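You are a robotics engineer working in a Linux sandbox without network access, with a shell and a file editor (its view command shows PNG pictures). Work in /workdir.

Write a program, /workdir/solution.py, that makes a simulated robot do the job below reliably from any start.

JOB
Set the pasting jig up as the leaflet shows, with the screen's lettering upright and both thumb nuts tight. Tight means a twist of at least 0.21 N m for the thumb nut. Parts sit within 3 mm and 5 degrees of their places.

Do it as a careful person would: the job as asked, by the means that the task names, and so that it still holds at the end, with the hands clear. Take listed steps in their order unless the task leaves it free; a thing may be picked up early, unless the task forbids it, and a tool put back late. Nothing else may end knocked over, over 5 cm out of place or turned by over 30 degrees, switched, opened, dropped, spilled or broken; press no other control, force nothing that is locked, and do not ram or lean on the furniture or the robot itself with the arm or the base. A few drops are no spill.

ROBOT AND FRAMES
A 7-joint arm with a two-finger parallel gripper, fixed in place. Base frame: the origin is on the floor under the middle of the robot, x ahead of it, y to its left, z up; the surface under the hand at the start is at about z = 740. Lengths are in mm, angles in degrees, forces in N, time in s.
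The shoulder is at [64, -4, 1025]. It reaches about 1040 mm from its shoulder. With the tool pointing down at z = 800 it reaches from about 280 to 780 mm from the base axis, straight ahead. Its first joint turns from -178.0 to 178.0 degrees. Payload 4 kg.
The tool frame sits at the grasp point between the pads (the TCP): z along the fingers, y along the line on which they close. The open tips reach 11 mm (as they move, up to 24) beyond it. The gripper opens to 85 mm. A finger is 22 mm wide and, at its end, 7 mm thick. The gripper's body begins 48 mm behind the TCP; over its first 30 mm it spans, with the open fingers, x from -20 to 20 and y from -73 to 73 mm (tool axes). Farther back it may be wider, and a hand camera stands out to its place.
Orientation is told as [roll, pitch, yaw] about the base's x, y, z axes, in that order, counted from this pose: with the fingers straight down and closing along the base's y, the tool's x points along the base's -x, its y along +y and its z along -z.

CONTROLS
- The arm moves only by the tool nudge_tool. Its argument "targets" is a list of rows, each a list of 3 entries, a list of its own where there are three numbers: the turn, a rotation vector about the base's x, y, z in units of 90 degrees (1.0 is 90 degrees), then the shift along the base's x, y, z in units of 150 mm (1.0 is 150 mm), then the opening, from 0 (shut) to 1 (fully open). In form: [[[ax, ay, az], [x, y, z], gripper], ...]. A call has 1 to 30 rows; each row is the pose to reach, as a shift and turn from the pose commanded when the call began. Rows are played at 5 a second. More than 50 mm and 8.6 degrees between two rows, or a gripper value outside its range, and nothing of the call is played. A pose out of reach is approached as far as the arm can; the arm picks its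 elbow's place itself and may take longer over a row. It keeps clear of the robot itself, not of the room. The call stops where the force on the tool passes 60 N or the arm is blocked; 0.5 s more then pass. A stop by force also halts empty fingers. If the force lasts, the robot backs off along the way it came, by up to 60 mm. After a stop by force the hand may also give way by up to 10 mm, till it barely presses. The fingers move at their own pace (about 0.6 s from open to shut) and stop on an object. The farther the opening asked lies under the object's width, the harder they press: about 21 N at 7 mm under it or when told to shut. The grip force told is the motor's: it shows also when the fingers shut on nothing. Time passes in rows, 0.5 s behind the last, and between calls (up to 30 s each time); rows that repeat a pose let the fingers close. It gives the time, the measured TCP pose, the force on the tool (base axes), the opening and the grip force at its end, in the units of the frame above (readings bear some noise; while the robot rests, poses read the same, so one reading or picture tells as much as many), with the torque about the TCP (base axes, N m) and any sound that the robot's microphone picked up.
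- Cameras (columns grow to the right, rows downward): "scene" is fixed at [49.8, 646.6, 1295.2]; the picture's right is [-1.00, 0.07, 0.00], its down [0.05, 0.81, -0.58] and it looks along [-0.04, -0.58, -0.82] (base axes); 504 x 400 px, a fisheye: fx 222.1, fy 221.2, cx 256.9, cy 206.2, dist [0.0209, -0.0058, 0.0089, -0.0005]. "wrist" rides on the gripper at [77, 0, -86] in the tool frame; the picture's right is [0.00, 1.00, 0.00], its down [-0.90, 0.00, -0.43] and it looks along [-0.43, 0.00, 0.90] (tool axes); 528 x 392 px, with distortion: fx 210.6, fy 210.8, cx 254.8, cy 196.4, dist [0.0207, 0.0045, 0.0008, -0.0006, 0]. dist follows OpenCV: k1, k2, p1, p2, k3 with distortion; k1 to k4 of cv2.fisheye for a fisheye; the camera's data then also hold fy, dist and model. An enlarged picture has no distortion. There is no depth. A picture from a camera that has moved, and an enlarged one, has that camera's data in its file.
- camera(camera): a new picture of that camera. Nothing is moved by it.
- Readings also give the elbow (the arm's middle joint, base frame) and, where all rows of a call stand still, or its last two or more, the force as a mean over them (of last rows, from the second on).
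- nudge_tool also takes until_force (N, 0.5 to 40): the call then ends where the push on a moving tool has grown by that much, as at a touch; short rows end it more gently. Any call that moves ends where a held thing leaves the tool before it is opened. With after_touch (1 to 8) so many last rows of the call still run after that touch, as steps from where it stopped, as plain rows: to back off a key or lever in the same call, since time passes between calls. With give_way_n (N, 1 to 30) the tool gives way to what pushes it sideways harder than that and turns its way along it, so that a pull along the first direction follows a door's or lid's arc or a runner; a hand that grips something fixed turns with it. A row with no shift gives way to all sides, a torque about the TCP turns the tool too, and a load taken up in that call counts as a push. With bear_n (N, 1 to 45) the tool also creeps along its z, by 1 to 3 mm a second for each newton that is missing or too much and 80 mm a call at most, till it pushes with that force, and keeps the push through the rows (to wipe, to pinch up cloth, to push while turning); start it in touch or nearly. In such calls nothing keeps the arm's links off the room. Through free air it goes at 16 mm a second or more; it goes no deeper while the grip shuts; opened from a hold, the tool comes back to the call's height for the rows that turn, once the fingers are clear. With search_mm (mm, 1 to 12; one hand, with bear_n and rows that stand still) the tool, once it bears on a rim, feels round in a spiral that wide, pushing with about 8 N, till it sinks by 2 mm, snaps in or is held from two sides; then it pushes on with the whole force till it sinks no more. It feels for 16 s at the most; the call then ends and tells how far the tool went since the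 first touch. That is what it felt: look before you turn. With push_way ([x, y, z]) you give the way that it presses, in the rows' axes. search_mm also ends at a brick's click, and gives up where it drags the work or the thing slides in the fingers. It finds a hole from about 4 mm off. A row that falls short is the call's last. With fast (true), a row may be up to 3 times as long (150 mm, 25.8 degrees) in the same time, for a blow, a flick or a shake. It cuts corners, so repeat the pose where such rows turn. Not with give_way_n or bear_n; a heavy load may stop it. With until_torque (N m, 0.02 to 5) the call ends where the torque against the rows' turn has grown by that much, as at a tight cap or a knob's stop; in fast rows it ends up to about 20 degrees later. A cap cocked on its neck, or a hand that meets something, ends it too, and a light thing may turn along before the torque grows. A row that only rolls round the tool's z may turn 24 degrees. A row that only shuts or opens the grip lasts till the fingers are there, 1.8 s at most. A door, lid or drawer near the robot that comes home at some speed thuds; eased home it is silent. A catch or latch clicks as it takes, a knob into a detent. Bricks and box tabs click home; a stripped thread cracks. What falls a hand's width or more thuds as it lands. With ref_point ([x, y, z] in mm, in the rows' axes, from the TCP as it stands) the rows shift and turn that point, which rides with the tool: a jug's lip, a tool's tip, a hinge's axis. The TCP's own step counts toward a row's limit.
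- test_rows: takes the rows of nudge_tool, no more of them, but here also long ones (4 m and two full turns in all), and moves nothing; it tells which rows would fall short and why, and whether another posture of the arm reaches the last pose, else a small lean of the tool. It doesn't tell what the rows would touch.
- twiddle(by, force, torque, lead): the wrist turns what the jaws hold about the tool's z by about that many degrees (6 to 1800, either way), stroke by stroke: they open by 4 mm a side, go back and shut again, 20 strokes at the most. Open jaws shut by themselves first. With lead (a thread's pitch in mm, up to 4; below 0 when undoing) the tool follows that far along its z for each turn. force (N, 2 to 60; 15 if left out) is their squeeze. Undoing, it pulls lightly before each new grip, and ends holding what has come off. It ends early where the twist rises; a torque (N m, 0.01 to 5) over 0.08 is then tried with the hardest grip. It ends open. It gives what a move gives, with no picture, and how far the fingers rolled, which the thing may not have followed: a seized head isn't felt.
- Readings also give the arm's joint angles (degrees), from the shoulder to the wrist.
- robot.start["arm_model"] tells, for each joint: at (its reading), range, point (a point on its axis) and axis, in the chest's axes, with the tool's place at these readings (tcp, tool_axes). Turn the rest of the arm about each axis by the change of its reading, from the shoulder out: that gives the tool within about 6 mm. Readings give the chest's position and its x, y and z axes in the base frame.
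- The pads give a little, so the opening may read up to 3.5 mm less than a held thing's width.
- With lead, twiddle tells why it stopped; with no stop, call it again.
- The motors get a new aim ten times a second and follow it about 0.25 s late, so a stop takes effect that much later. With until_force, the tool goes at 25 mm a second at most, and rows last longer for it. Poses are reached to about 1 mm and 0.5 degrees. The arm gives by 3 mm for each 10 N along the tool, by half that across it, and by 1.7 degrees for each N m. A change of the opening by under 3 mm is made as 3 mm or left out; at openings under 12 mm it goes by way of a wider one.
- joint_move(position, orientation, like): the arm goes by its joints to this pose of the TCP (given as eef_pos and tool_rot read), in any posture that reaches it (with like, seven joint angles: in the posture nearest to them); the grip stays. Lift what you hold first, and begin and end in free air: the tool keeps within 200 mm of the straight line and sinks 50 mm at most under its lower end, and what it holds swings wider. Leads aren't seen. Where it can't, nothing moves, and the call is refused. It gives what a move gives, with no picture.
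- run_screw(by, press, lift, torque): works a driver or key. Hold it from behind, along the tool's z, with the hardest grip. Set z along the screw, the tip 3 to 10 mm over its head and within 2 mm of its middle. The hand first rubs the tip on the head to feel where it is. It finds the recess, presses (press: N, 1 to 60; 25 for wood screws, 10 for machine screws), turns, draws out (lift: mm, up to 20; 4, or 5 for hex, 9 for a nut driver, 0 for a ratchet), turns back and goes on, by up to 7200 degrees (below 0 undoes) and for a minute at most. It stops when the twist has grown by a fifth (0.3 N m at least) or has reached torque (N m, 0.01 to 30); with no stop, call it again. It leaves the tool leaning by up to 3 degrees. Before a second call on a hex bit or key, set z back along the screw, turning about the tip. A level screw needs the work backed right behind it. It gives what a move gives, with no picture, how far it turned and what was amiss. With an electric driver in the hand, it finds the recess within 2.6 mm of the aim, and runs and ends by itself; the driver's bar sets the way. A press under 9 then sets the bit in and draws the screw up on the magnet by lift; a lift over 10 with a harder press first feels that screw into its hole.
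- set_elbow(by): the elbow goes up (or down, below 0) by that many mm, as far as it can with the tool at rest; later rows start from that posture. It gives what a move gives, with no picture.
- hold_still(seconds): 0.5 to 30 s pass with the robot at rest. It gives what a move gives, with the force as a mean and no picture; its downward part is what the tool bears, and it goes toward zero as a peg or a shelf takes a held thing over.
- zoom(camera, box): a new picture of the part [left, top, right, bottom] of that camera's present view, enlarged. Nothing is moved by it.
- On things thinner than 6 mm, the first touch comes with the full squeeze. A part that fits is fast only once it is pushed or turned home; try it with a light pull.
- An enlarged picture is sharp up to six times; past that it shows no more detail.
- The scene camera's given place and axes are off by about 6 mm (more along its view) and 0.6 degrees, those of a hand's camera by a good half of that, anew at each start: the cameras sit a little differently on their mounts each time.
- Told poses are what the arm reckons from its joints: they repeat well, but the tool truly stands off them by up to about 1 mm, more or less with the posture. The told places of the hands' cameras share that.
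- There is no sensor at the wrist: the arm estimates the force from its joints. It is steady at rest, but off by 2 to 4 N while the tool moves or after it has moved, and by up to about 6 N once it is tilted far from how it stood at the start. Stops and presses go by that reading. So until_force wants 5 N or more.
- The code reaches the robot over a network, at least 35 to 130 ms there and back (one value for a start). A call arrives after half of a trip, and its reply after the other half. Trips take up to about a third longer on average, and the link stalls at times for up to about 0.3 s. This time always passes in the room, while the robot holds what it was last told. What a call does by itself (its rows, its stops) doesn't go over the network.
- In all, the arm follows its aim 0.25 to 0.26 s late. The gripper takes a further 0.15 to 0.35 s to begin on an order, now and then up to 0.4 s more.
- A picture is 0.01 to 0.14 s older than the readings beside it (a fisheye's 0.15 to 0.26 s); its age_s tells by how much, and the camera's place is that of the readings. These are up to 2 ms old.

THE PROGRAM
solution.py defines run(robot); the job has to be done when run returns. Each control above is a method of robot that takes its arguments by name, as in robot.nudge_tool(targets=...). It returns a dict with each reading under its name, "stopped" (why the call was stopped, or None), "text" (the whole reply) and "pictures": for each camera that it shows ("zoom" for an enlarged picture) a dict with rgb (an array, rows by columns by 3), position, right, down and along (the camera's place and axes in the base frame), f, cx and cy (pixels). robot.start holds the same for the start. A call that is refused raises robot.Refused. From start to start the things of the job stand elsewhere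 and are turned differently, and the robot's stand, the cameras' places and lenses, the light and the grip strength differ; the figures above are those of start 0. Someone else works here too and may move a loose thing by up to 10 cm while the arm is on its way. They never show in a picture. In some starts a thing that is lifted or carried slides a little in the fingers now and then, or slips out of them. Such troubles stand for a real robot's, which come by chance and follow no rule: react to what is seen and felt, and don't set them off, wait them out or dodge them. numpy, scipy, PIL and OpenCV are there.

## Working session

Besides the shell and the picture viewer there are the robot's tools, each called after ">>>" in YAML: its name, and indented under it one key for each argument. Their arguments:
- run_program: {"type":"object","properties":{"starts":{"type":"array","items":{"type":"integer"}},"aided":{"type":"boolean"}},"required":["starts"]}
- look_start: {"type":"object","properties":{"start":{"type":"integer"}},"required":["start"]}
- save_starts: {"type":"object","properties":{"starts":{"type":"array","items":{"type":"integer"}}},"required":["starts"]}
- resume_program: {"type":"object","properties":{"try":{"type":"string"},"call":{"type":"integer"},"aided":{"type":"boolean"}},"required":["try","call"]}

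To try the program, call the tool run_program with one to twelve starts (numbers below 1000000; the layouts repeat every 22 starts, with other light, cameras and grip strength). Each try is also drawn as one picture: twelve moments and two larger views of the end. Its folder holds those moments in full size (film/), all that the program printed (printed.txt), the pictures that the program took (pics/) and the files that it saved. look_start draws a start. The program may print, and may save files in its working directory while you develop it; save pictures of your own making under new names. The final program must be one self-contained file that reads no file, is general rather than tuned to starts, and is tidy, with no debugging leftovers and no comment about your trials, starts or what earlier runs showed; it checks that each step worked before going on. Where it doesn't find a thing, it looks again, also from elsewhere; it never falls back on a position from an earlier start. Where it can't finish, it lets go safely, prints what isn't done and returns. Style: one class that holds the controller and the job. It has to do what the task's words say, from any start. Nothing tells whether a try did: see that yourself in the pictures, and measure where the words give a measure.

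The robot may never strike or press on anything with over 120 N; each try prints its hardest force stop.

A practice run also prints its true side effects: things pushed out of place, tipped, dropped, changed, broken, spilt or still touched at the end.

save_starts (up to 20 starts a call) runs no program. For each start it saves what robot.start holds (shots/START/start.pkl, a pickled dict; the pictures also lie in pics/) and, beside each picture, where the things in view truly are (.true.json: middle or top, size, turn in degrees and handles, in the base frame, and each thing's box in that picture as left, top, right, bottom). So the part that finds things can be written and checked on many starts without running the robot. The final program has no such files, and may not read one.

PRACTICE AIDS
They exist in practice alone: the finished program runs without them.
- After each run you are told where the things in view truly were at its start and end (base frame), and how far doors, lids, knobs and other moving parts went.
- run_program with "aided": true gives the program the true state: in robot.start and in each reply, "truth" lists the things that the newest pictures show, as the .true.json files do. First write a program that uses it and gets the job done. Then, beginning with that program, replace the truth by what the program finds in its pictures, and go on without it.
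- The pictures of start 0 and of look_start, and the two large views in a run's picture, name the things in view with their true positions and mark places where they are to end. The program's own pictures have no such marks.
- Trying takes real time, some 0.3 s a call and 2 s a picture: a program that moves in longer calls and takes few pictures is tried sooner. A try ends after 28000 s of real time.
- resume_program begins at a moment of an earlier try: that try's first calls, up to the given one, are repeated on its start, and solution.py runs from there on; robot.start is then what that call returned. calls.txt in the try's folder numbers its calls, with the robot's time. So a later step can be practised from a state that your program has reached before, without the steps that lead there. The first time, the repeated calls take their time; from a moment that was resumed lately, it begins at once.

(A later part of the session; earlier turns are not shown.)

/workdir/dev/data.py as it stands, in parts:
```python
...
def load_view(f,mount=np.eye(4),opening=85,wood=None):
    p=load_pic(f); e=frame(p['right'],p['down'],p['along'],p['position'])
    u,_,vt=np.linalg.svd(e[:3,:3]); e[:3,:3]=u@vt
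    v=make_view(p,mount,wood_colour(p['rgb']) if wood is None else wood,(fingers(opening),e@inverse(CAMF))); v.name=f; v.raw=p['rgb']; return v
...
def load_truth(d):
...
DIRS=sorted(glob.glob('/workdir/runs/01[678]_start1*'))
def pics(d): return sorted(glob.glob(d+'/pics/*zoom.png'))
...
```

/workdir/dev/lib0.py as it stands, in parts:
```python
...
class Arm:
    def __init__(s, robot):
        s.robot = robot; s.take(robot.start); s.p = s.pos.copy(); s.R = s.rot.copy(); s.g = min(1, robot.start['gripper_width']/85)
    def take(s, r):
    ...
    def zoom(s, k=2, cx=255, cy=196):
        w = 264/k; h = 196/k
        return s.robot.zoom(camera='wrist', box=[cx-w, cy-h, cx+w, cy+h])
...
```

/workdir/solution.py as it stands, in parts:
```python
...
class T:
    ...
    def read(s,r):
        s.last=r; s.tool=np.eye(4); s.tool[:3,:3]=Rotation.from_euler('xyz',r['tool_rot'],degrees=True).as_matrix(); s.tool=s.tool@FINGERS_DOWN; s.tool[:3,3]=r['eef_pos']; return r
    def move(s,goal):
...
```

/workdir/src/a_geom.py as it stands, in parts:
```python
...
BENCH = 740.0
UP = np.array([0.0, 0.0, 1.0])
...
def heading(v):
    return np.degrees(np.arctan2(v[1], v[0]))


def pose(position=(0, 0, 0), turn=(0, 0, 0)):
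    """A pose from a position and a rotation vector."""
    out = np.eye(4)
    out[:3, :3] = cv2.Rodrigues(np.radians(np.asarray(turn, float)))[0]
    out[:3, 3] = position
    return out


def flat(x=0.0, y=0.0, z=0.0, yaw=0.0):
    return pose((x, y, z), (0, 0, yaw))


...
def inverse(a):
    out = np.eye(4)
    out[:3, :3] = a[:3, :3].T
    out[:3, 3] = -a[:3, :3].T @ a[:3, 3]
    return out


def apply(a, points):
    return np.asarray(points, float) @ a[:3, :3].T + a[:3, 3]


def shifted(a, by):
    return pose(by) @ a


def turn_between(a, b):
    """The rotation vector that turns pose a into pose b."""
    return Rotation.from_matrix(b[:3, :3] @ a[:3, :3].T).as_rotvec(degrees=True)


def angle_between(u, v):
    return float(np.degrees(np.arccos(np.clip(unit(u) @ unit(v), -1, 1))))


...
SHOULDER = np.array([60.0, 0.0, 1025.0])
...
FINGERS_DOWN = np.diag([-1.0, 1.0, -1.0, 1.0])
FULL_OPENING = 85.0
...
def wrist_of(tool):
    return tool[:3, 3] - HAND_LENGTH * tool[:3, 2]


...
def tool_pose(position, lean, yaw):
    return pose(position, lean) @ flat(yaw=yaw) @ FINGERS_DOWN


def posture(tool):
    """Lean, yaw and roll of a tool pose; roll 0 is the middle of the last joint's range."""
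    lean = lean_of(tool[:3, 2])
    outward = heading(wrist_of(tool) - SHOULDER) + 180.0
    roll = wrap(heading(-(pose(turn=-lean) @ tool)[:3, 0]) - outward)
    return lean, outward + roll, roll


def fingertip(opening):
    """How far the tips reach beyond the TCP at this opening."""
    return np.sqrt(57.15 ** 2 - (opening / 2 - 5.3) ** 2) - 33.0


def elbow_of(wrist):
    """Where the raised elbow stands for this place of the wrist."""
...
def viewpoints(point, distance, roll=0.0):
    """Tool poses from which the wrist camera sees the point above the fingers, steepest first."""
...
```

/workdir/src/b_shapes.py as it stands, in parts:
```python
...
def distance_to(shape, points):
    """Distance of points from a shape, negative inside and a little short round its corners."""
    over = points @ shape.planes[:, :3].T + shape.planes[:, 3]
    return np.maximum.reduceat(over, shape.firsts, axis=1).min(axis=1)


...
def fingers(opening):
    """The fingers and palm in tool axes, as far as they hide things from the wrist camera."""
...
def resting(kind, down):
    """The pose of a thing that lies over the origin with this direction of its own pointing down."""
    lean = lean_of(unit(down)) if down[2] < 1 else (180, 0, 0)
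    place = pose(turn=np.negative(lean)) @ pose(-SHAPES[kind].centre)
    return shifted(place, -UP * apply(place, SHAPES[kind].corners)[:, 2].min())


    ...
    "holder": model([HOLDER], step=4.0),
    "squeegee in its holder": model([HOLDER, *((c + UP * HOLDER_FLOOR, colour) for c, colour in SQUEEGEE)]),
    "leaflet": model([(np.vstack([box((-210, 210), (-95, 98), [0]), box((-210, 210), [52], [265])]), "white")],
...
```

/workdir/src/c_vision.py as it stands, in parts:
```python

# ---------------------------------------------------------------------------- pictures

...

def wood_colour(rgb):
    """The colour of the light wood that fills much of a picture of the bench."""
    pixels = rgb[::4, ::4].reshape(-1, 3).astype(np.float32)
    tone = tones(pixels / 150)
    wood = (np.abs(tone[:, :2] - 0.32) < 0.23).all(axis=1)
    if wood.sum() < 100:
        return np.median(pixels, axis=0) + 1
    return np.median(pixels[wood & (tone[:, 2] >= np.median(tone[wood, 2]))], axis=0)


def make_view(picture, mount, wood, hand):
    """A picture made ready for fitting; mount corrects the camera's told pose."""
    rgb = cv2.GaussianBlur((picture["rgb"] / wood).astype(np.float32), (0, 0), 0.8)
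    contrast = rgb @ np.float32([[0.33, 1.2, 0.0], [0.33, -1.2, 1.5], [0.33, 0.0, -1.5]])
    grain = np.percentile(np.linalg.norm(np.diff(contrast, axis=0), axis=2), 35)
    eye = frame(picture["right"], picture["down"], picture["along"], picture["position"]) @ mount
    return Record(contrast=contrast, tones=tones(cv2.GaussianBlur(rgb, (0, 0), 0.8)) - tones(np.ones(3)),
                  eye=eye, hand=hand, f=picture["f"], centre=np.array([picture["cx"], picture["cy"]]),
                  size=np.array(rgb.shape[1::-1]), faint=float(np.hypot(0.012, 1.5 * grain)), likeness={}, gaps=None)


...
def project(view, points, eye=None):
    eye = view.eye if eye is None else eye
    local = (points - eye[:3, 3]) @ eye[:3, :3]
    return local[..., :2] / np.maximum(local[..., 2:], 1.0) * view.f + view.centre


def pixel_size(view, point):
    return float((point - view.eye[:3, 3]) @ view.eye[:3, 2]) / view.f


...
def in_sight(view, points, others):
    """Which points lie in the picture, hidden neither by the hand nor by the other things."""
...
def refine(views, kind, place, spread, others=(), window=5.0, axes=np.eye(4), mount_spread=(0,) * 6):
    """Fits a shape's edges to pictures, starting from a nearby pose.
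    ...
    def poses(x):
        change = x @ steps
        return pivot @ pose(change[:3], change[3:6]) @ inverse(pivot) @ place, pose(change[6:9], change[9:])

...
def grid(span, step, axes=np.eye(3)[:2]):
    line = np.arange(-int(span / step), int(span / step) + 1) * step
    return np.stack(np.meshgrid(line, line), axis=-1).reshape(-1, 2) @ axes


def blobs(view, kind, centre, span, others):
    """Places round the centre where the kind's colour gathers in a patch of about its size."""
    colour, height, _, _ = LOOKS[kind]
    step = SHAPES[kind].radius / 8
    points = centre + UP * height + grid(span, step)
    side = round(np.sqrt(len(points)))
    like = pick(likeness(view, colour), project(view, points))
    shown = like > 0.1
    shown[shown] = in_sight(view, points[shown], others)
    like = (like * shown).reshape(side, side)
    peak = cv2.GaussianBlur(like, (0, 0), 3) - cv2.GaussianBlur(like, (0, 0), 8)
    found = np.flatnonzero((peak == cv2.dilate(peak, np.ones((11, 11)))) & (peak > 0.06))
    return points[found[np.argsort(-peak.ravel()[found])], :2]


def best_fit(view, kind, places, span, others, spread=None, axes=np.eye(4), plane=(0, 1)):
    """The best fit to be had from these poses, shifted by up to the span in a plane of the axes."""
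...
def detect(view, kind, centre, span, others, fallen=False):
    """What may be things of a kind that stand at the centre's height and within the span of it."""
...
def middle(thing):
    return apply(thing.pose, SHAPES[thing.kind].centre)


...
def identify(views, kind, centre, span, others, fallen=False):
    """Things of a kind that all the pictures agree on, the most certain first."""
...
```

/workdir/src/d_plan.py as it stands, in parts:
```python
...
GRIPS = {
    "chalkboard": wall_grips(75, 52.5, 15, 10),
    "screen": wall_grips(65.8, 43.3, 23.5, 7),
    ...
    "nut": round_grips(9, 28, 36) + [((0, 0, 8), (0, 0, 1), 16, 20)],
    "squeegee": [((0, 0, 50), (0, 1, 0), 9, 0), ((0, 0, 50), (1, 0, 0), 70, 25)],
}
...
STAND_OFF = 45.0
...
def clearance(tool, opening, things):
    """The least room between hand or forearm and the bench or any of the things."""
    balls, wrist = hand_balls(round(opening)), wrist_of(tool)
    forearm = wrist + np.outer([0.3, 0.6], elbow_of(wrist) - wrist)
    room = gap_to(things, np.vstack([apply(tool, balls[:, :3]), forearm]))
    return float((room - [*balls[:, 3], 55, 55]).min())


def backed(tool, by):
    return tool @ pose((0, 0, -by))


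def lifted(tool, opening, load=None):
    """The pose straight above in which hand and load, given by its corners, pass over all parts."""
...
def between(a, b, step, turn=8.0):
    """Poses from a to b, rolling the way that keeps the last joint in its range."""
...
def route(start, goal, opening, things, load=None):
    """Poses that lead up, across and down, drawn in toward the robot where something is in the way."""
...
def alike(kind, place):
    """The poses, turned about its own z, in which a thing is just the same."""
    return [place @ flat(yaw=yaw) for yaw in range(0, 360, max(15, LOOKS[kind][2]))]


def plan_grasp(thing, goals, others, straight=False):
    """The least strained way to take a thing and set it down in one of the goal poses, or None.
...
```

```bash
cd /workdir && cat > src/e_robot.py <<'EOF'


# ---------------------------------------------------------------------------- the job

# The leaflet's steps: the part, its pose on the jig, and the heights over that pose at which it
# has to pass a rim or find a hole.
SEATS = [
    Record(name="chalkboard", kind="chalkboard", pose=flat(0, NEST_Y, PLATE), entries=[8]),
    Record(name="right stop peg", kind="peg", pose=flat(HOLE[0], HOLE[1], 5), entries=[35, 15]),
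    Record(name="left stop peg", kind="peg", pose=flat(-HOLE[0], HOLE[1], 5), entries=[35, 15]),
    Record(name="screen", kind="screen", pose=flat(0, NEST_Y, PLATE + 4), entries=[16]),
    Record(name="right toe clamp", kind="clamp", pose=flat(STUD[0], STUD[1], PLATE, 180), entries=[54]),
    Record(name="left toe clamp", kind="clamp", pose=flat(-STUD[0], STUD[1], PLATE), entries=[54]),
    Record(name="right thumb nut", kind="nut", pose=flat(STUD[0], STUD[1], 62), entries=[12]),
    Record(name="left thumb nut", kind="nut", pose=flat(-STUD[0], STUD[1], 62), entries=[12]),
    Record(name="squeegee", kind="squeegee", pose=flat(0, SLOT_Y, 5), entries=[15]),
]
NEEDED = {"screen": 1, "chalkboard": 1, "squeegee": 1, "clamp": 2, "nut": 2, "peg": 2}
THREAD_LENGTH, THREAD_PITCH, TWIST = 6.0, 1.0, 0.3
TOUCH = 7.0


class JigSetter:
    """Drives the robot through the leaflet's steps. A step that fails raises RuntimeError."""

    def __init__(self, robot):
        self.robot = robot
        self.things, self.spots = [], []
        self.jig = self.held = self.wood = None
        self.opening, self.mount = FULL_OPENING, np.eye(4)
        self.note(robot.start)
        picture = robot.start["pictures"]["wrist"]
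        self.lens = make_view(picture, self.mount, 1.0, None)
        self.lens_on_tool = inverse(self.tool) @ self.lens.eye

    # ------------------------------------------------------------------------ moving

    def note(self, reply):
        turn = Rotation.from_euler("xyz", reply["tool_rot"], degrees=True).as_rotvec(degrees=True)
        self.tool = pose(reply["eef_pos"], turn) @ FINGERS_DOWN
        self.width, self.elbow = reply["gripper_width"], reply["elbow"]
        if self.held:
            self.held.pose = self.tool @ self.held.grip
        return reply

    def play(self, poses, **guards):
        """Moves the tool through the poses; tells whether nothing stopped it."""
        for first in range(0, len(poses), 20):
            rows = [[(turn_between(self.tool, p) / 90).tolist(), ((p - self.tool)[:3, 3] / 150).tolist(),
                     self.opening / FULL_OPENING] for p in poses[first:first + 20]]
            reply = self.note(self.robot.nudge_tool(targets=rows, **guards))
            if self.held and self.width < max(self.held.width - 6, 3):
                lost, self.held = self.held, None
                self.forget(lost)
                raise RuntimeError(f"the {lost.kind} slipped out of the fingers")
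            if reply["stopped"] or (first + 20 < len(poses) and self.off(poses[first + 19]) > 8):
                return False
        return True

    def off(self, goal):
        """How far the tool is from a pose, a degree counting like 1.5 mm."""
        return max(np.linalg.norm((goal - self.tool)[:3, 3]), 1.5 * np.linalg.norm(turn_between(self.tool, goal)))

    def glide(self, goal, step, **guards):
        return self.play(between(self.tool, goal, step, step / 2), **guards)

    def settle(self, goal, within=0.5):
        for _ in range(3):
            if self.off(goal) > within:
                self.play([*between(self.tool, goal, 5.0, 3.0), goal])

    def travel(self, goal, opening=None):
        """Goes to a pose over the top of all things; the jaws change their opening up there."""
        load = apply(self.held.grip, SHAPES[self.held.kind].corners) if self.held else None
        for _ in range(3):
            above = lifted(self.tool, self.width, load)
            if self.off(above) > 3:
                self.glide(above, 12.0)
            sag = elbow_of(wrist_of(self.tool))[2] - self.elbow[2]
            if sag > 40:
                self.note(self.robot.set_elbow(by=float(sag)))
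            self.opening = self.opening if opening is None else opening
            width = self.width if self.held else self.opening
            self.play([*route(self.tool, goal, width, self.others(self.held), load), goal])
            if self.off(goal) < 4:
                return
        raise RuntimeError("the arm did not get to where it was sent")

    def set_jaws(self, opening):
        self.opening = opening
        self.play([self.tool])

    # ------------------------------------------------------------------------ looking

    def snap(self, point, half):
        """An enlarged picture that shows at least this far round the point."""
        lens = self.lens
        lens.eye = self.tool @ self.lens_on_tool
        extent = lens.size * np.clip(half / pixel_size(lens, point) / lens.size[1], 1 / 12, 1 / 2)
        centre = np.clip(project(lens, point), extent, lens.size - extent)
        reply = self.note(self.robot.zoom(camera="wrist", box=np.r_[centre - extent, centre + extent].tolist()))
        picture = reply["pictures"]["zoom"]
        wood = wood_colour(picture["rgb"][::4, ::4]) if self.wood is None else self.wood
        return make_view(picture, self.mount, wood, (fingers(round(self.width)), self.tool))

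    def look(self, point, distance, half, roll=0.0):
        """Takes the camera to where it sees the point; a list of one picture, or of none if there is no such place."""
        for tool in viewpoints(point, distance, roll):
            if clearance(tool, FULL_OPENING, self.things) > 25:
                self.travel(tool, FULL_OPENING)
                return [self.snap(point, half)]
        return []

    def others(self, thing):
        return [other for other in self.things if other is not thing]

    def all(self, kind):
        return [thing for thing in self.things if thing.kind == kind]

    def add(self, kind, place):
        self.things.append(Record(kind=kind, pose=place, seat=None))
        return self.things[-1]

    def forget(self, thing):
        self.things, self.last_seen = self.others(thing), middle(thing)

    def find_jig(self):
        ahead = heading(self.tool[:3, 3] - SHOULDER)
        for distance, swing in itertools.product((600, 450), (0, -35, 35, -70, 70)):
            point = apply(flat(*SHOULDER[:2], BENCH, ahead + swing), (distance, 0, 0))
            for view in self.look(point, 500, 390):
                for found in detect(view, "jig", point, 480, []):
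                    if found.edges > 0.75 and found.share > 0.5:
                        self.wood = wood_colour(pick_round(view, found.pose[:3, 3], 260))
                        self.jig = self.add("jig", levelled(found.pose))
                        return
        raise RuntimeError("the jig is not to be seen")

    def calibrate(self):
        """Learns how the camera sits on the hand from three pictures of the jig that have to agree."""
        for _ in range(3):
            views = [view for distance, roll in ((330, 0), (300, 90), (300, -90))
                     for view in self.look(apply(self.jig.pose, UP * PLATE), distance, 200, roll)]
            place, mount = refine(views, "jig", self.jig.pose, (8, 8, 0.3, 0, 0, 2), window=12,
                                  mount_spread=(4, 4, 6, 0.4, 0.4, 0.4))
            for view in views:
                view.eye = view.eye @ mount
            if all(judge(view, "jig", place).edges > 0.7 for view in views):
                self.jig.pose, self.mount = place, self.mount @ mount
                return
            self.forget(self.jig)
            self.find_jig()
        raise RuntimeError("the pictures of the jig do not agree")

    def find_leaflet(self):
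        """The leaflet stands behind the jig, in the way of hand and camera."""
        facing = self.jig.pose
        if facing[:3, 1] @ (facing[:3, 3] - SHOULDER) < 0:
            facing = facing @ flat(yaw=180)
        for roll in (0, 50, -50):
            for view in self.look(apply(facing, (0, 230, 60)), 520, 400, roll):
                found = best_fit(view, "leaflet", [facing @ flat(0, 250, 0, yaw) for yaw in range(-28, 29, 7)],
                                 220, self.things)
                if found.edges > 0.6:
                    self.add("leaflet", found.pose)
                    return

    def missing(self):
        return [kind for kind, count in NEEDED.items() if len(self.all(kind)) < count]

    def take_stock(self, views, centre, span, fallen=False):
        """Adds the missing parts that the pictures show standing, or lying, at the centre's height."""
        for kind in self.missing():
            if kind == "squeegee":
                bench = [thing for thing in self.things if thing.kind != "holder"]
                for found in identify(views, "squeegee in its holder", centre, span, bench)[:1]:
                    self.things = bench
                    self.add("holder", found.pose)
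                    self.add("squeegee", shifted(found.pose, UP * HOLDER_FLOOR))
            wanted = NEEDED[kind] - len(self.all(kind))
            if wanted:
                for found in identify(views, kind, centre, span, self.things, fallen)[:wanted]:
                    self.add(kind, found.pose)

    def search(self, near=None):
        """Finds the missing parts: near a point, then all round the jig from high up and from close by."""
        jig = self.jig.pose[:3, 3]
        around = flat(*jig, heading(jig - SHOULDER))
        wide = [(-170, -270), (-170, 0), (-170, 270), (150, 270), (150, 0), (150, -270)]
        close = [(x, y * side) for x, side in ((-220, 1), (-20, -1), (180, 1)) for y in (-340, -115, 115, 340)]
        rounds = [(jig, 480, [(apply(around, (x, y, 0)), 430, 280, 0) for x, y in wide]),
                  (jig, 520, [(apply(around, (x, y, 0)), 290, 200, 35) for x, y in close])]
        if near is not None:
            near = np.array([*near[:2], BENCH])
            rounds.insert(0, (near, 220, [(near, 300, 200, roll) for roll in (-40, 40)]))
        for centre, span, looks in rounds:
            if not self.missing():
                return
            views = [view for look in looks for view in self.look(*look)]
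            self.take_stock(views, centre, span, fallen=near is not None)
            if near is not None:
                self.take_stock(views, jig + UP * (PLATE + 3), 150, fallen=True)

    def shift_jig(self, place):
        change = place @ inverse(self.jig.pose)
        for thing in self.things:
            if thing.seat or thing is self.jig:
                thing.pose = change @ thing.pose

    def locate_jig(self, views):
        """Follows the jig, and all that sits on it, in pictures of which the first is the widest."""
        before = self.jig.pose
        for span in (0, 25):
            start = levelled(before)
            if span:
                start = best_fit(views[0], "jig", [start @ flat(yaw=yaw) for yaw in (0, -5, 5, -10, 10)], span, []).pose
            self.shift_jig(start)
            others = self.others(self.jig)
            self.shift_jig(refine(views, "jig", start, (3, 3, 0.7, 0.15, 0.15, 1.5), others, 7.0)[0])
            if judge(views[0], "jig", self.jig.pose, others).edges > 0.62:
                return
        self.shift_jig(before)
        raise RuntimeError("the jig is not where it was")

    def locate_part(self, thing, views):
        """Follows a part in pictures of which the last is the closest; tells whether it is still there."""
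        others = self.others(thing)
        spread = (2, 2, 2, 3, 3, 3) if middle(thing)[2] > BENCH + 35 else (2, 2, 0.3, 0, 0, 4)
        fit = best_fit(views[-1], thing.kind, [thing.pose], 7, others, spread)
        if fit.edges > 0.55 and fit.colour > 0.15:
            thing.pose = fit.pose
            return True
        return False

    def locate_held(self):
        """Measures how the part sits in the fingers, where it may have slid or swung."""
        held = self.held
        view = self.snap(middle(held), 1.3 * SHAPES[held.kind].radius)
        steady = refine([view], held.kind, held.pose, (0.6, 0.3, 0.6, 1.0, 0.5, 0.5), (), 5.0, self.tool)[0]
        fit = judge(view, held.kind, steady)
        if fit.edges < 0.9:
            swung = [self.tool @ pose(turn=(0, swing, 0)) @ held.grip for swing in (0, -5, 5, -10, 10, -16, 16, -24, 24)]
            slid = best_fit(view, held.kind, swung, 14, (), (3, 0.3, 3, 1.0, 5, 0.5), self.tool, (0, 2))
            fit = slid if slid.edges > fit.edges + 0.08 else fit
        if fit.edges > 0.5:
            held.pose, held.grip = fit.pose, inverse(self.tool) @ fit.pose

    # ------------------------------------------------------------------------ handling

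    def choose(self, seat):
        """A plan to bring a part to its seat, or else to a spot from which that can be done; and which it is."""
        loose = [thing for thing in self.all(seat.kind) if not thing.seat]
        if not loose:
            raise RuntimeError(f"no {seat.kind} is to be seen")
        goals = alike(seat.kind, self.jig.pose @ seat.pose)
        plans = [plan_grasp(thing, goals, self.others(thing), seat.kind == "nut") for thing in loose]
        if any(plans):
            return min(filter(None, plans), key=lambda plan: plan.cost), True
        for down in [-UP, *LOOKS[seat.kind][3]]:
            for thing in loose:
                others = self.others(thing)
                places = [flat(*spot, BENCH, yaw) @ resting(seat.kind, down)
                          for spot in self.spots for yaw in range(0, 360, 30)]
                plan = plan_grasp(thing, [place for place in places if has_room(seat.kind, place, others)], others)
                if plan:
                    return plan, False
        raise RuntimeError(f"the hand cannot take the {seat.kind} where it lies")

    def fetch(self, plan):
        thing = plan.thing
        self.travel(backed(thing.pose @ plan.turned @ plan.tool, STAND_OFF), plan.opening)
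        planned = thing.pose
        if not self.locate_part(thing, [self.snap(middle(thing), SHAPES[thing.kind].radius + 20)]):
            self.forget(thing)
            raise RuntimeError(f"the {thing.kind} is not where it was")
        if np.abs(apply(thing.pose, SHAPES[thing.kind].corners) - apply(planned, SHAPES[thing.kind].corners)).max() > 6:
            raise RuntimeError(f"the {thing.kind} lies otherwise than planned for")
        at = thing.pose @ plan.turned @ plan.tool
        self.glide(backed(at, 25), 8.0)
        if self.glide(at, 2.5, until_force=TOUCH + 2):
            self.settle(at, 0.8)
            self.set_jaws(0.0)
            if abs(self.width + 1 - plan.width) < 3.5:
                thing.grip, thing.width, self.held = inverse(plan.tool), self.width, thing
                self.glide(shifted(self.tool, UP * 20), 4.0)
                return
        self.release(plan.opening)
        self.forget(thing)
        raise RuntimeError(f"the fingers did not get round the {thing.kind}")

    def release(self, opening):
        self.held = None
        self.set_jaws(opening)
        self.glide(backed(self.tool, STAND_OFF), 6.0)

    def carrying(self, place, height):
        """The tool pose that holds the part this high over a place."""
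        return shifted(place, UP * height) @ inverse(self.held.grip)

    def height_over(self, place):
        return (self.held.pose - place)[2, 3]

    def lower(self, place, height):
        """Lowers the part gently to a height over its place; tells whether it got there untouched."""
        return self.glide(self.carrying(place, height), 1.5, until_force=TOUCH)

    def put_down(self, place, opening):
        """Sets the held part down on the bench."""
        self.travel(self.carrying(place, 30))
        self.locate_held()
        self.settle(self.carrying(place, 8), 1.0)
        self.lower(place, -2)
        self.held.pose = self.held.pose @ inverse(self.held.pose) @ place
        self.release(opening)

    def line_up(self, base, on_base, height):
        """Looks and corrects till the part hangs this high over its place on the base, a part or the jig."""
        for _ in range(5):
            place = base.pose @ on_base
            self.locate_held()
            views = [self.snap(middle(self.jig), 150)]
            if self.held.kind in ("peg", "clamp", "nut", "squeegee"):
                views.append(self.snap(apply(place, UP * min(height, 30)), 50))
            self.locate_jig(views)
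            if base is not self.jig:
                base.pose = refine(views, base.kind, base.pose, (1.5, 1.5, 0.4, 0.1, 0.1, 1), self.others(base), 4.0)[0]
            goal = self.carrying(base.pose @ on_base, height)
            if self.off(goal) < 1.2:
                return
            drop = (self.tool - goal)[2, 3]
            if drop > 6:
                self.glide(shifted(goal, UP * min(drop, 10)), 5.0)
                self.glide(goal, 2.0, until_force=TOUCH)
            else:
                self.settle(goal)

    def insert(self, seat, plan):
        """Brings the held part home in its seat, or a nut to the start of its thread."""
        base = self.all("chalkboard")[0] if seat.kind == "screen" else self.jig
        on_jig = inverse(self.jig.pose) @ plan.goal
        on_base = flat(z=4) if seat.kind == "screen" else on_jig
        rest = THREAD_LENGTH if seat.kind == "nut" else 0.0
        for _ in range(4):
            self.travel(self.carrying(base.pose @ on_base, seat.entries[0] + 25))
            for entry in seat.entries:
                self.line_up(base, on_base, entry + 4)
            place = base.pose @ on_base
            self.lower(place, rest - 3)
            if self.height_over(place) > seat.entries[-1] - 3:
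                self.play([self.tool] * 3, bear_n=9, search_mm=4, push_way=[0, 0, -1])
                if rest + 2 < self.height_over(place) < seat.entries[-1] - 2:
                    self.glide(shifted(self.tool, UP * (rest - 3 - self.height_over(place))), 1.5, until_force=TOUCH)
            if self.height_over(place) < rest + 2:
                return
            self.glide(shifted(self.tool, UP * (seat.entries[0] + 10 - self.height_over(place))), 4.0)
        raise RuntimeError(f"the {seat.name} does not go in")

    def inspect(self, thing):
        """Looks whether a part sits in its seat; if not, it counts as loose again."""
        seat, others = thing.seat, self.others(thing)
        close = self.snap(middle(thing), SHAPES[thing.kind].radius + 20)
        self.locate_jig([self.snap(middle(self.jig), 150), close])
        turns = [thing.pose @ flat(yaw=yaw) for yaw in (range(0, 36, 6) if thing.kind == "nut" else [0])]
        fit = best_fit(close, thing.kind, turns, 5, others, (0.7, 0.7, 3 if thing.kind == "nut" else 0.5, 0.5, 0.5, 2))
        if fit.edges > 0.6 and fit.colour > 0.15:
            thing.pose = fit.pose
            shift, tilt, twist = misfit(thing.kind, fit.pose, self.jig.pose @ seat.pose)
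            if np.abs(shift[:2]).max() < 2 and tilt < 2.5 and twist < 3.5:
                return
        thing.seat = None
        if not self.locate_part(thing, [close]):
            self.forget(thing)
        raise RuntimeError(f"the {seat.name} does not sit in its place")

    def tighten(self, nut):
        """Runs a nut down its stud till it stops the wrist with the full twist."""
        for _ in range(8):
            seat = self.jig.pose @ nut.seat.pose
            left = np.clip((nut.pose - seat)[2, 3], 0, THREAD_LENGTH + 1)
            grip = twisting_grip(shifted(seat, UP * left), self.others(nut))
            self.settle(backed(grip, STAND_OFF), 2.0)
            self.set_jaws(44.0)
            self.glide(backed(grip, 22), 8.0)
            if not self.glide(grip, 2.5, until_force=TOUCH + 2):
                self.release(44.0)
                self.inspect(nut)
                continue
            self.settle(grip)
            reply = self.note(self.robot.twiddle(by=900, lead=THREAD_PITCH, force=15, torque=TWIST))
            nut.pose = shifted(seat, UP * max(0.0, left + (self.tool - grip)[2, 3]))
            self.release(44.0)
            self.inspect(nut)
            if "torque" in (reply["stopped"] or "") and (nut.pose - self.jig.pose @ nut.seat.pose)[2, 3] < 1.5:
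                nut.tight = True
                return
        raise RuntimeError(f"the {nut.seat.name} does not come tight")

    # ------------------------------------------------------------------------ the steps

    def part_in(self, seat):
        return next((thing for thing in self.things if thing.seat is seat), None)

    def done(self, seat):
        part = self.part_in(seat)
        return part is not None and (seat.kind != "nut" or part.tight)

    def advance(self, seat):
        """Does the next thing that this seat needs."""
        if self.part_in(seat):
            self.tighten(self.part_in(seat))
            return
        if seat.kind in self.missing():
            self.search(self.last_seen)
        plan, direct = self.choose(seat)
        thing = plan.thing
        self.fetch(plan)
        if not direct:
            self.put_down(plan.goal, plan.opening)
            return
        self.insert(seat, plan)
        self.release(plan.opening)
        rest = THREAD_LENGTH if seat.kind == "nut" else 0.0
        thing.pose, thing.seat, thing.tight = shifted(self.jig.pose @ seat.pose, UP * rest), seat, False
        self.inspect(thing)

    def run(self):
        self.find_jig()
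        self.calibrate()
        self.find_leaflet()
        self.last_seen = None
        self.search()
        self.spots = [thing.pose[:2, 3].copy() for thing in self.things if thing.kind in NEEDED]
        for seat in SEATS:
            for _ in range(6):
                if not self.done(seat):
                    try:
                        self.advance(seat)
                    except RuntimeError as trouble:
                        print(trouble)
                        if self.held:
                            raise
            if not self.done(seat):
                break
        self.look(middle(self.jig), 300, 150)


def run(robot):
    JigSetter(robot).run()
EOF
python3 - <<'EOF'
import re
p='/workdir/src/c_vision.py'; s=open(p).read()
s=s.replace('''def wood_colour(rgb):
    """The colour of the light wood that fills much of a picture of the bench."""
    pixels = rgb[::4, ::4].reshape(-1, 3).astype(np.float32)
''','''def wood_colour(rgb):
    """The colour of the light wood that makes up many of these pixels of the bench."""
    pixels = rgb.reshape(-1, 3).astype(np.float32)
''')
s=s.replace('''return Record(contrast=contrast, tones''','''return Record(rgb=picture["rgb"], contrast=contrast, tones''')
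s=s.replace('''def blobs(view''','''def pick_round(view, centre, span):
    """The pixels that show the bench within the span of the centre."""
    points = centre + grid(span, 4.0)
    return view.rgb[tuple(project(view, points[in_sight(view, points, ())]).astype(int).T[::-1])]


def blobs(view''')
open(p,'w').write(s)
p='/workdir/src/a_geom.py'; s=open(p).read()
s=s.replace('''def turn_between(a, b):''','''def levelled(a):
    """The pose set flat on the bench."""
    return flat(a[0, 3], a[1, 3], BENCH, heading(a[:3, 0]))


def turn_between(a, b):''')
open(p,'w').write(s)
p='/workdir/src/d_plan.py'; s=open(p).read()
s+='''

def has_room(kind, place, others):
    """Whether a thing can lie on the bench in this pose, well apart from the others."""
    shape = SHAPES[kind]
    body = apply(place, np.vstack([shape.corners, *(points[:150] for points in shape.skin.values())]))
    return all(distance_to(SHAPES[t.kind], apply(inverse(t.pose), body)).min() > 12 for t in others)


def twisting_grip(nut, others):
    """The tool pose along a nut's axis that leaves the hand the most room for its strokes."""
    position = apply(nut, UP * (fingertip(28) + 3.0))
    outward = heading(position - SHOULDER) + 180

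    def room(roll):
        return min(20.0, *(clearance(backed(tool_pose(position, (0, 0, 0), outward + roll + stroke), 30), 44, others)
                           for stroke in (10, -25, -60)))

    return tool_pose(position, (0, 0, 0), outward + max((30, 0, 60, -30, 90, -60, 120), key=room))


def misfit(kind, place, seat):
    """How a thing is shifted from its seat, how far it leans and how far it is turned."""
    error = inverse(seat) @ place
    twist = 0.0 if kind in ("peg", "nut") else abs(heading(error[:3, 0]))
    return error[:3, 3], angle_between(error[:3, 2], UP), twist
'''
open(p,'w').write(s)
EOF
cat > dev/trace.py <<'EOF'


# ============================ development tracing (not part of the final program)
import pickle, sys, time, traceback
np.set_printoptions(precision=2, suppress=True, linewidth=200)
_LOG = []
_T0 = time.time()
def _e(A, B, axes=np.eye(4)):
    R = axes[:3, :3].T
    return np.r_[R @ (A - B)[:3, 3], R @ turn_between(B, A)]
def _p(s, *a):
    print('[%3d %4.0f]' % (s.calls, s.t), *a, flush=True)
_note = JigSetter.note
def note(s, reply):
    s.calls = getattr(s, 'calls', -1) + 1; s.t = reply.get('t', 0); s.reply = reply
    _note(s, reply)
    extra = [l for l in reply['text'].split('\n') if not l.startswith(('t:', 'eef_pos', 'tool_rot', 'ft_force', 'wrist_torque', 'gripper_width', 'finger_force', 'joint', 'elbow', 'chest', 'mean force', 'zoom', 'picture', 'camera'))]
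    if s.calls and (reply.get('stopped') or (extra and 'zoom' not in reply.get('pictures', {}))):
        _p(s, '   ~', ' | '.join(extra)[:260], 'F', reply['ft_force'], 'w', s.width)
    return reply
JigSetter.note = note
def _state(s):
    return dict(calls=s.calls, tool=s.tool.copy(), width=s.width, mount=s.mount.copy(), wood=s.wood,
                things=[(t.kind, t.pose.copy(), t.seat.name if t.seat else None, t is s.held) for t in s.things])
_snap = JigSetter.snap
def snap(s, point, half):
    v = _snap(s, point, half); v.call = s.calls
    _LOG.append(('snap', sys._getframe(1).f_code.co_name, _state(s)))
    return v
JigSetter.snap = snap
_judge = judge
_LAST = []
def judge(view, kind, place, others=()):
    r = _judge(view, kind, place, others); _LAST.append(r); return r
def _wrap(name, before=None, after=None):
    f = getattr(JigSetter, name)
    def g(s, *a, **k):
        b = before(s, *a, **k) if before else None
        del _LAST[:]
        try:
            r = f(s, *a, **k)
        except RuntimeError:
            _LOG.append(('fail', name, _state(s))); raise
        _LOG.append(('after', name, _state(s)))
        if after: after(s, b, r, *a, **k)
        return r
    setattr(JigSetter, name, g)
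def _q(): return ' '.join('%.2f/%.2f/%.2f' % (r.edges, r.colour, r.share) for r in _LAST[:1] + sorted(_LAST[1:], key=lambda r: -r.edges)[:1])
_wrap('calibrate', None, lambda s, b, r: _p(s, 'cal', _e(s.mount, np.eye(4)), s.jig.pose[:3, 3], heading(s.jig.pose[:3, 0]).round(1), s.wood))
_wrap('search', lambda s, *a: list(s.things), lambda s, b, r, *a: _p(s, 'search', [(t.kind, middle(t).round().tolist(), round(angle_between(t.pose[:3, 2], UP))) for t in s.things if not any(t is o for o in b)], 'missing', s.missing()))
_wrap('locate_jig', lambda s, v: s.jig.pose, lambda s, b, r, v: _p(s, '  jig', _e(s.jig.pose, b), _q()))
_wrap('locate_part', lambda s, t, v: t.pose, lambda s, b, r, t, v: _p(s, '  part', t.kind, r, _e(t.pose, b), _q()))
_wrap('locate_held', lambda s: s.held.pose, lambda s, b, r: _p(s, '  held', _e(s.held.pose, b, s.tool), _q()))
_wrap('choose', None, lambda s, b, r, seat: _p(s, 'PLAN', seat.name, 'direct' if r[1] else 'STAGED', 'cost %.0f w %.0f tilt %.0f roll %.0f/%.0f' % (r[0].cost, r[0].width, angle_between((r[0].thing.pose @ r[0].turned @ r[0].tool)[:3, 2], -UP), posture(r[0].thing.pose @ r[0].turned @ r[0].tool)[2], posture(r[0].goal @ r[0].tool)[2])))
_wrap('fetch', None, lambda s, b, r, plan: _p(s, ' fetched', s.width, s.reply['finger_force']))
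_wrap('lower', lambda s, place, h: _e(s.held.pose, place), lambda s, b, r, place, h: _p(s, '  lower', r, 'from', b, 'to', _e(s.held.pose, place)))
_wrap('insert', None, lambda s, b, r, seat, plan: _p(s, ' inserted', seat.name, _e(s.held.pose, s.jig.pose @ seat.pose)[:3]))
_wrap('inspect', None, lambda s, b, r, t: _p(s, ' SEATED', t.seat.name, *[np.round(x, 2) for x in misfit(t.kind, t.pose, s.jig.pose @ t.seat.pose)], '%.2f' % max(r.edges for r in _LAST if r.kind == t.kind)))
_wrap('put_down', None, lambda s, b, r, *a: _p(s, ' put down'))
_run = run
def run(robot):
    try:
        _run(robot)
    except Exception:
        traceback.print_exc(file=sys.stdout)
    pickle.dump(_LOG, open('log.pkl', 'wb'))
    print('real', round(time.time() - _T0), 'cpu', round(time.process_time()))
EOF
cat > build.sh <<'EOF'
#!/bin/sh
cd /workdir
if [ "$1" = final ]; then cat src/*.py > solution.py; else cat src/*.py dev/trace.py > solution.py; fi
python3 -c "import runpy; runpy.run_path('solution.py')" && wc -l solution.py
EOF
chmod +x build.sh; ./build.sh
sed -i 's/wood_colour(p\[.rgb.\])/wood_colour(p["rgb"][::4,::4])/' dev/data.py
cat > dev/t11.py <<'EOF'
exec(open('/workdir/dev/data.py').read())
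cal=pickle.load(open('dev/cal.pkl','rb'))
for d in DIRS:
    tr=load_truth(d); M,wood=cal[d]; f=pics(d); J=[T for k,T in tr if k=='jig'][0]
    print(d[-3:],wood,[wood_colour(pick_round(load_view(g),J[:3,3],260)) for g in f[:2]])
EOF
python3 dev/t11.py
```

```text
1287 solution.py
100 [215. 164. 129.] [array([219., 166., 126.], dtype=float32), array([219., 167., 128.], dtype=float32)]
101 [188. 139. 103.] [array([158., 113.,  82.], dtype=float32), array([161., 112.,  78.], dtype=float32)]
102 [175. 134. 105.] [array([183., 140., 113.], dtype=float32), array([172., 131., 104.], dtype=float32)]
103 [229. 174. 133.] [array([216., 166., 123.], dtype=float32), array([239., 185., 143.], dtype=float32)]
104 [188. 145. 112.] [array([190., 148., 116.], dtype=float32), array([180., 135., 101.], dtype=float32)]
105 [187.  137.5 101. ] [array([176., 130.,  96.], dtype=float32), array([188., 140., 104.], dtype=float32)]
106 [156. 119.  89.] [array([157., 119.,  89.], dtype=float32), array([141., 107.,  81.], dtype=float32)]
107 [180. 144. 113.] [array([189., 150., 118.], dtype=float32), array([195., 149., 112.], dtype=float32)]
108 [76. 55. 40.] [array([77., 56., 40.], dtype=float32), array([73., 53., 39.], dtype=float32)]
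109 [207. 163. 132.] [array([181., 137., 104.], dtype=float32), array([170., 124.,  90.], dtype=float32)]
110 [185. 140.  96.] [array([169., 128.,  90.], dtype=float32), array([185., 141.,  99.], dtype=float32)]
111 [170. 129.  99.] [array([160., 121.,  92.], dtype=float32), array([166., 126.,  95.], dtype=float32)]
112 [207. 165. 137.] [array([237., 186., 152.], dtype=float32), array([212., 164., 128.], dtype=float32)]
113 [169. 130.  93.] [array([196., 153., 110.], dtype=float32), array([177., 138.,  99.], dtype=float32)]
114 [167. 125.  93.] [array([177., 133.,  98.], dtype=float32), array([184., 135.,  96.], dtype=float32)]
115 [207. 147. 101.] [array([197., 138.,  93.], dtype=float32), array([202., 139.,  92.], dtype=float32)]
116 [181. 135.  97.] [array([199., 149., 106.], dtype=float32), array([187., 138.,  97.], dtype=float32)]
117 [163. 122.  93.] [array([177., 134., 103.], dtype=float32), array([181. , 137.5, 106. ], dtype=float32)]
118 [183. 140. 106.] [array([182., 138., 103.], dtype=float32), array([185., 137.,  99.], dtype=float32)]
119 [205. 155. 116.] [array([209., 157., 119.], dtype=float32), array([209., 156., 117.], dtype=float32)]
120 [213. 160. 123.] [array([224., 169., 131.], dtype=float32), array([223., 170., 132.], dtype=float32)]
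121 [192. 147. 117.] [array([180., 139., 112.], dtype=float32), array([201., 157., 128.], dtype=float32)]
```

```bash
cd /workdir && python3 - <<'EOF'
p='dev/trace.py'; s=open(p).read()
s=s.replace("    _note(s, reply)\n","    _note(s, reply)\n    if reply.get('truth') and reply.get('pictures'): _LOG.append(('truth', s.calls, [{k: t.get(k) for k in t if k != 'box'} for t in reply['truth']]))\n")
open(p,'w').write(s)
EOF
./build.sh
```

```text
1288 solution.py
```

>>> run_program:
  starts: [21,0]
  aided: true

```text
start 21: the program ran to its end; ended at 3 s after 2 calls; force stops 0; side effects: none; picture: runs/019_start21/film.png
truly, at the start (base frame, mm): pasting jig middle [467.0, 389.0, 777.0], turned -45.0 degrees; small chalkboard middle [239.0, 366.0, 750.0], turned -48.0 degrees; framed screen middle [483.0, 109.0, 754.0], turned -39.0 degrees; toe clamp middle [220.0, 626.0, 761.0], turned -108.0 degrees; stop peg middle [339.0, 632.0, 765.0], turned -1.0 degrees; toe clamp middle [338.0, 553.0, 761.0], turned 158.0 degrees; stop peg middle [560.0, 506.0, 765.0], turned 159.0 degrees; orange squeegee middle [568.0, 200.0, 773.0], turned -15.0 degrees; thumb nut middle [697.0, 236.0, 748.0], turned 89.0 degrees; thumb nut middle [287.0, 234.0, 748.0], turned -98.0 degrees
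truly, at the end (base frame, mm): pasting jig middle [467.0, 389.0, 777.0], turned -45.0 degrees; small chalkboard middle [239.0, 366.0, 750.0], turned -48.0 degrees; framed screen middle [483.0, 109.0, 754.0], turned -39.0 degrees; toe clamp middle [220.0, 626.0, 761.0], turned -108.0 degrees; stop peg middle [339.0, 632.0, 765.0], turned -1.0 degrees; toe clamp middle [338.0, 553.0, 761.0], turned 158.0 degrees; stop peg middle [560.0, 506.0, 765.0], turned 159.0 degrees; orange squeegee middle [568.0, 200.0, 773.0], turned -15.0 degrees; thumb nut middle [697.0, 236.0, 748.0], turned 89.0 degrees; thumb nut middle [287.0, 234.0, 748.0], turned -98.0 degrees
Traceback (most recent call last):
  File "solution.py", line 1284, in run
    _run(robot)
    ~~~~^^^^^^^
  File "solution.py", line 1220, in run
    JigSetter(robot).run()
    ~~~~~~~~~~~~~~~~~~~~^^
  File "solution.py", line 1199, in run
    self.find_jig()
    ~~~~~~~~~~~~~^^
  File "solution.py", line 903, in find_jig
    for view in self.look(point, 500, 390):
                ~~~~~~~~~^^^^^^^^^^^^^^^^^
  File "solution.py", line 883, in look
    return [self.snap(point, half)]
            ~~~~~~~~~^^^^^^^^^^^^^
  File "solution.py", line 1248, in snap
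    v = _snap(s, point, half); v.call = s.calls
  File "solution.py", line 873, in snap
    reply = self.note(self.robot.zoom(camera="wrist", box=np.r_[centre - extent, centre + extent].tolist()))
  File "solution.py", line 1236, in note
    _note(s, reply)
    ~~~~~^^^^^^^^^^
  File "solution.py", line 811, in note
    turn = Rotation.from_euler("xyz", reply["tool_rot"], degrees=True).as_rotvec(degrees=True)
                                      ~~~~~^^^^^^^^^^^^
KeyError: 'tool_rot'
real 2 cpu 0

start 0: the program ran to its end; ended at 4 s after 2 calls; force stops 0; side effects: none; picture: runs/019_start0/film.png
truly, at the start (base frame, mm): pasting jig middle [355.0, 505.0, 777.0], turned 0.0 degrees; small chalkboard middle [208.0, 318.0, 750.0], turned 154.0 degrees; framed screen middle [470.0, 304.0, 754.0], turned -91.0 degrees; toe clamp middle [65.0, 451.0, 761.0], turned -173.0 degrees; stop peg middle [93.0, 523.0, 765.0], turned -34.0 degrees; toe clamp middle [19.0, 393.0, 761.0], turned 102.0 degrees; stop peg middle [194.0, 450.0, 765.0], turned 38.0 degrees; orange squeegee middle [608.0, 533.0, 773.0], turned 7.0 degrees; thumb nut middle [364.0, 290.0, 748.0], turned -20.0 degrees; thumb nut middle [601.0, 328.0, 748.0], turned 107.0 degrees; squeegee holder middle [608.0, 533.0, 749.0], turned 7.0 degrees
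truly, at the end (base frame, mm): pasting jig middle [355.0, 505.0, 777.0], turned 0.0 degrees; small chalkboard middle [208.0, 318.0, 750.0], turned 154.0 degrees; framed screen middle [470.0, 304.0, 754.0], turned -91.0 degrees; toe clamp middle [65.0, 451.0, 761.0], turned -173.0 degrees; stop peg middle [93.0, 523.0, 765.0], turned -34.0 degrees; toe clamp middle [19.0, 393.0, 761.0], turned 102.0 degrees; stop peg middle [194.0, 450.0, 765.0], turned 38.0 degrees; orange squeegee middle [608.0, 533.0, 773.0], turned 7.0 degrees; thumb nut middle [364.0, 290.0, 748.0], turned -20.0 degrees; thumb nut middle [601.0, 328.0, 748.0], turned 107.0 degrees
Traceback (most recent call last):
  File "solution.py", line 1284, in run
    _run(robot)
    ~~~~^^^^^^^
  File "solution.py", line 1220, in run
    JigSetter(robot).run()
    ~~~~~~~~~~~~~~~~~~~~^^
  File "solution.py", line 1199, in run
    self.find_jig()
    ~~~~~~~~~~~~~^^
  File "solution.py", line 903, in find_jig
    for view in self.look(point, 500, 390):
                ~~~~~~~~~^^^^^^^^^^^^^^^^^
  File "solution.py", line 883, in look
    return [self.snap(point, half)]
            ~~~~~~~~~^^^^^^^^^^^^^
  File "solution.py", line 1248, in snap
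    v = _snap(s, point, half); v.call = s.calls
  File "solution.py", line 873, in snap
    reply = self.note(self.robot.zoom(camera="wrist", box=np.r_[centre - extent, centre + extent].tolist()))
  File "solution.py", line 1236, in note
    _note(s, reply)
    ~~~~~^^^^^^^^^^
  File "solution.py", line 811, in note
    turn = Rotation.from_euler("xyz", reply["tool_rot"], degrees=True).as_rotvec(degrees=True)
                                      ~~~~~^^^^^^^^^^^^
KeyError: 'tool_rot'
real 2 cpu 0
```

```bash
cd /workdir && wc -l src/* && python3 - <<'EOF'
p='src/e_robot.py'; s=open(p).read()
s=s.replace('''        reply = self.note(self.robot.zoom(camera="wrist", box=np.r_[centre - extent, centre + extent].tolist()))
        picture = reply["pictures"]["zoom"]
''','''        picture = self.robot.zoom(camera="wrist", box=np.r_[centre - extent, centre + extent].tolist())["pictures"]["zoom"]
''')
open(p,'w').write(s)
p='dev/trace.py'; s=open(p).read()
s=s.replace("    if reply.get('truth') and reply.get('pictures'): _LOG.append(('truth', s.calls, [{k: t.get(k) for k in t if k != 'box'} for t in reply['truth']]))\n","")
s=s.replace("v = _snap(s, point, half); v.call = s.calls","v = _snap(s, point, half); s.calls += 1; v.call = s.calls")
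s=s.replace("""    try:
        _run(robot)
""","""    class R:
        def __getattr__(self, name):
            f = getattr(robot, name)
            if name != 'zoom': return f
            def g(**k):
                r = f(**k); _LOG.append(('truth', r.get('truth'), None)); return r
            return g
    try:
        _run(R())
""").replace("'fail', name","'fail', name").replace("'zoom', 'picture', 'camera'))]","'zoom', 'picture', 'camera', 'truth'))]")
open(p,'w').write(s)
EOF
./build.sh
```

```text
  143 src/a_geom.py
  138 src/b_shapes.py
  314 src/c_vision.py
  177 src/d_plan.py
  448 src/e_robot.py
 1220 total
1293 solution.py
```

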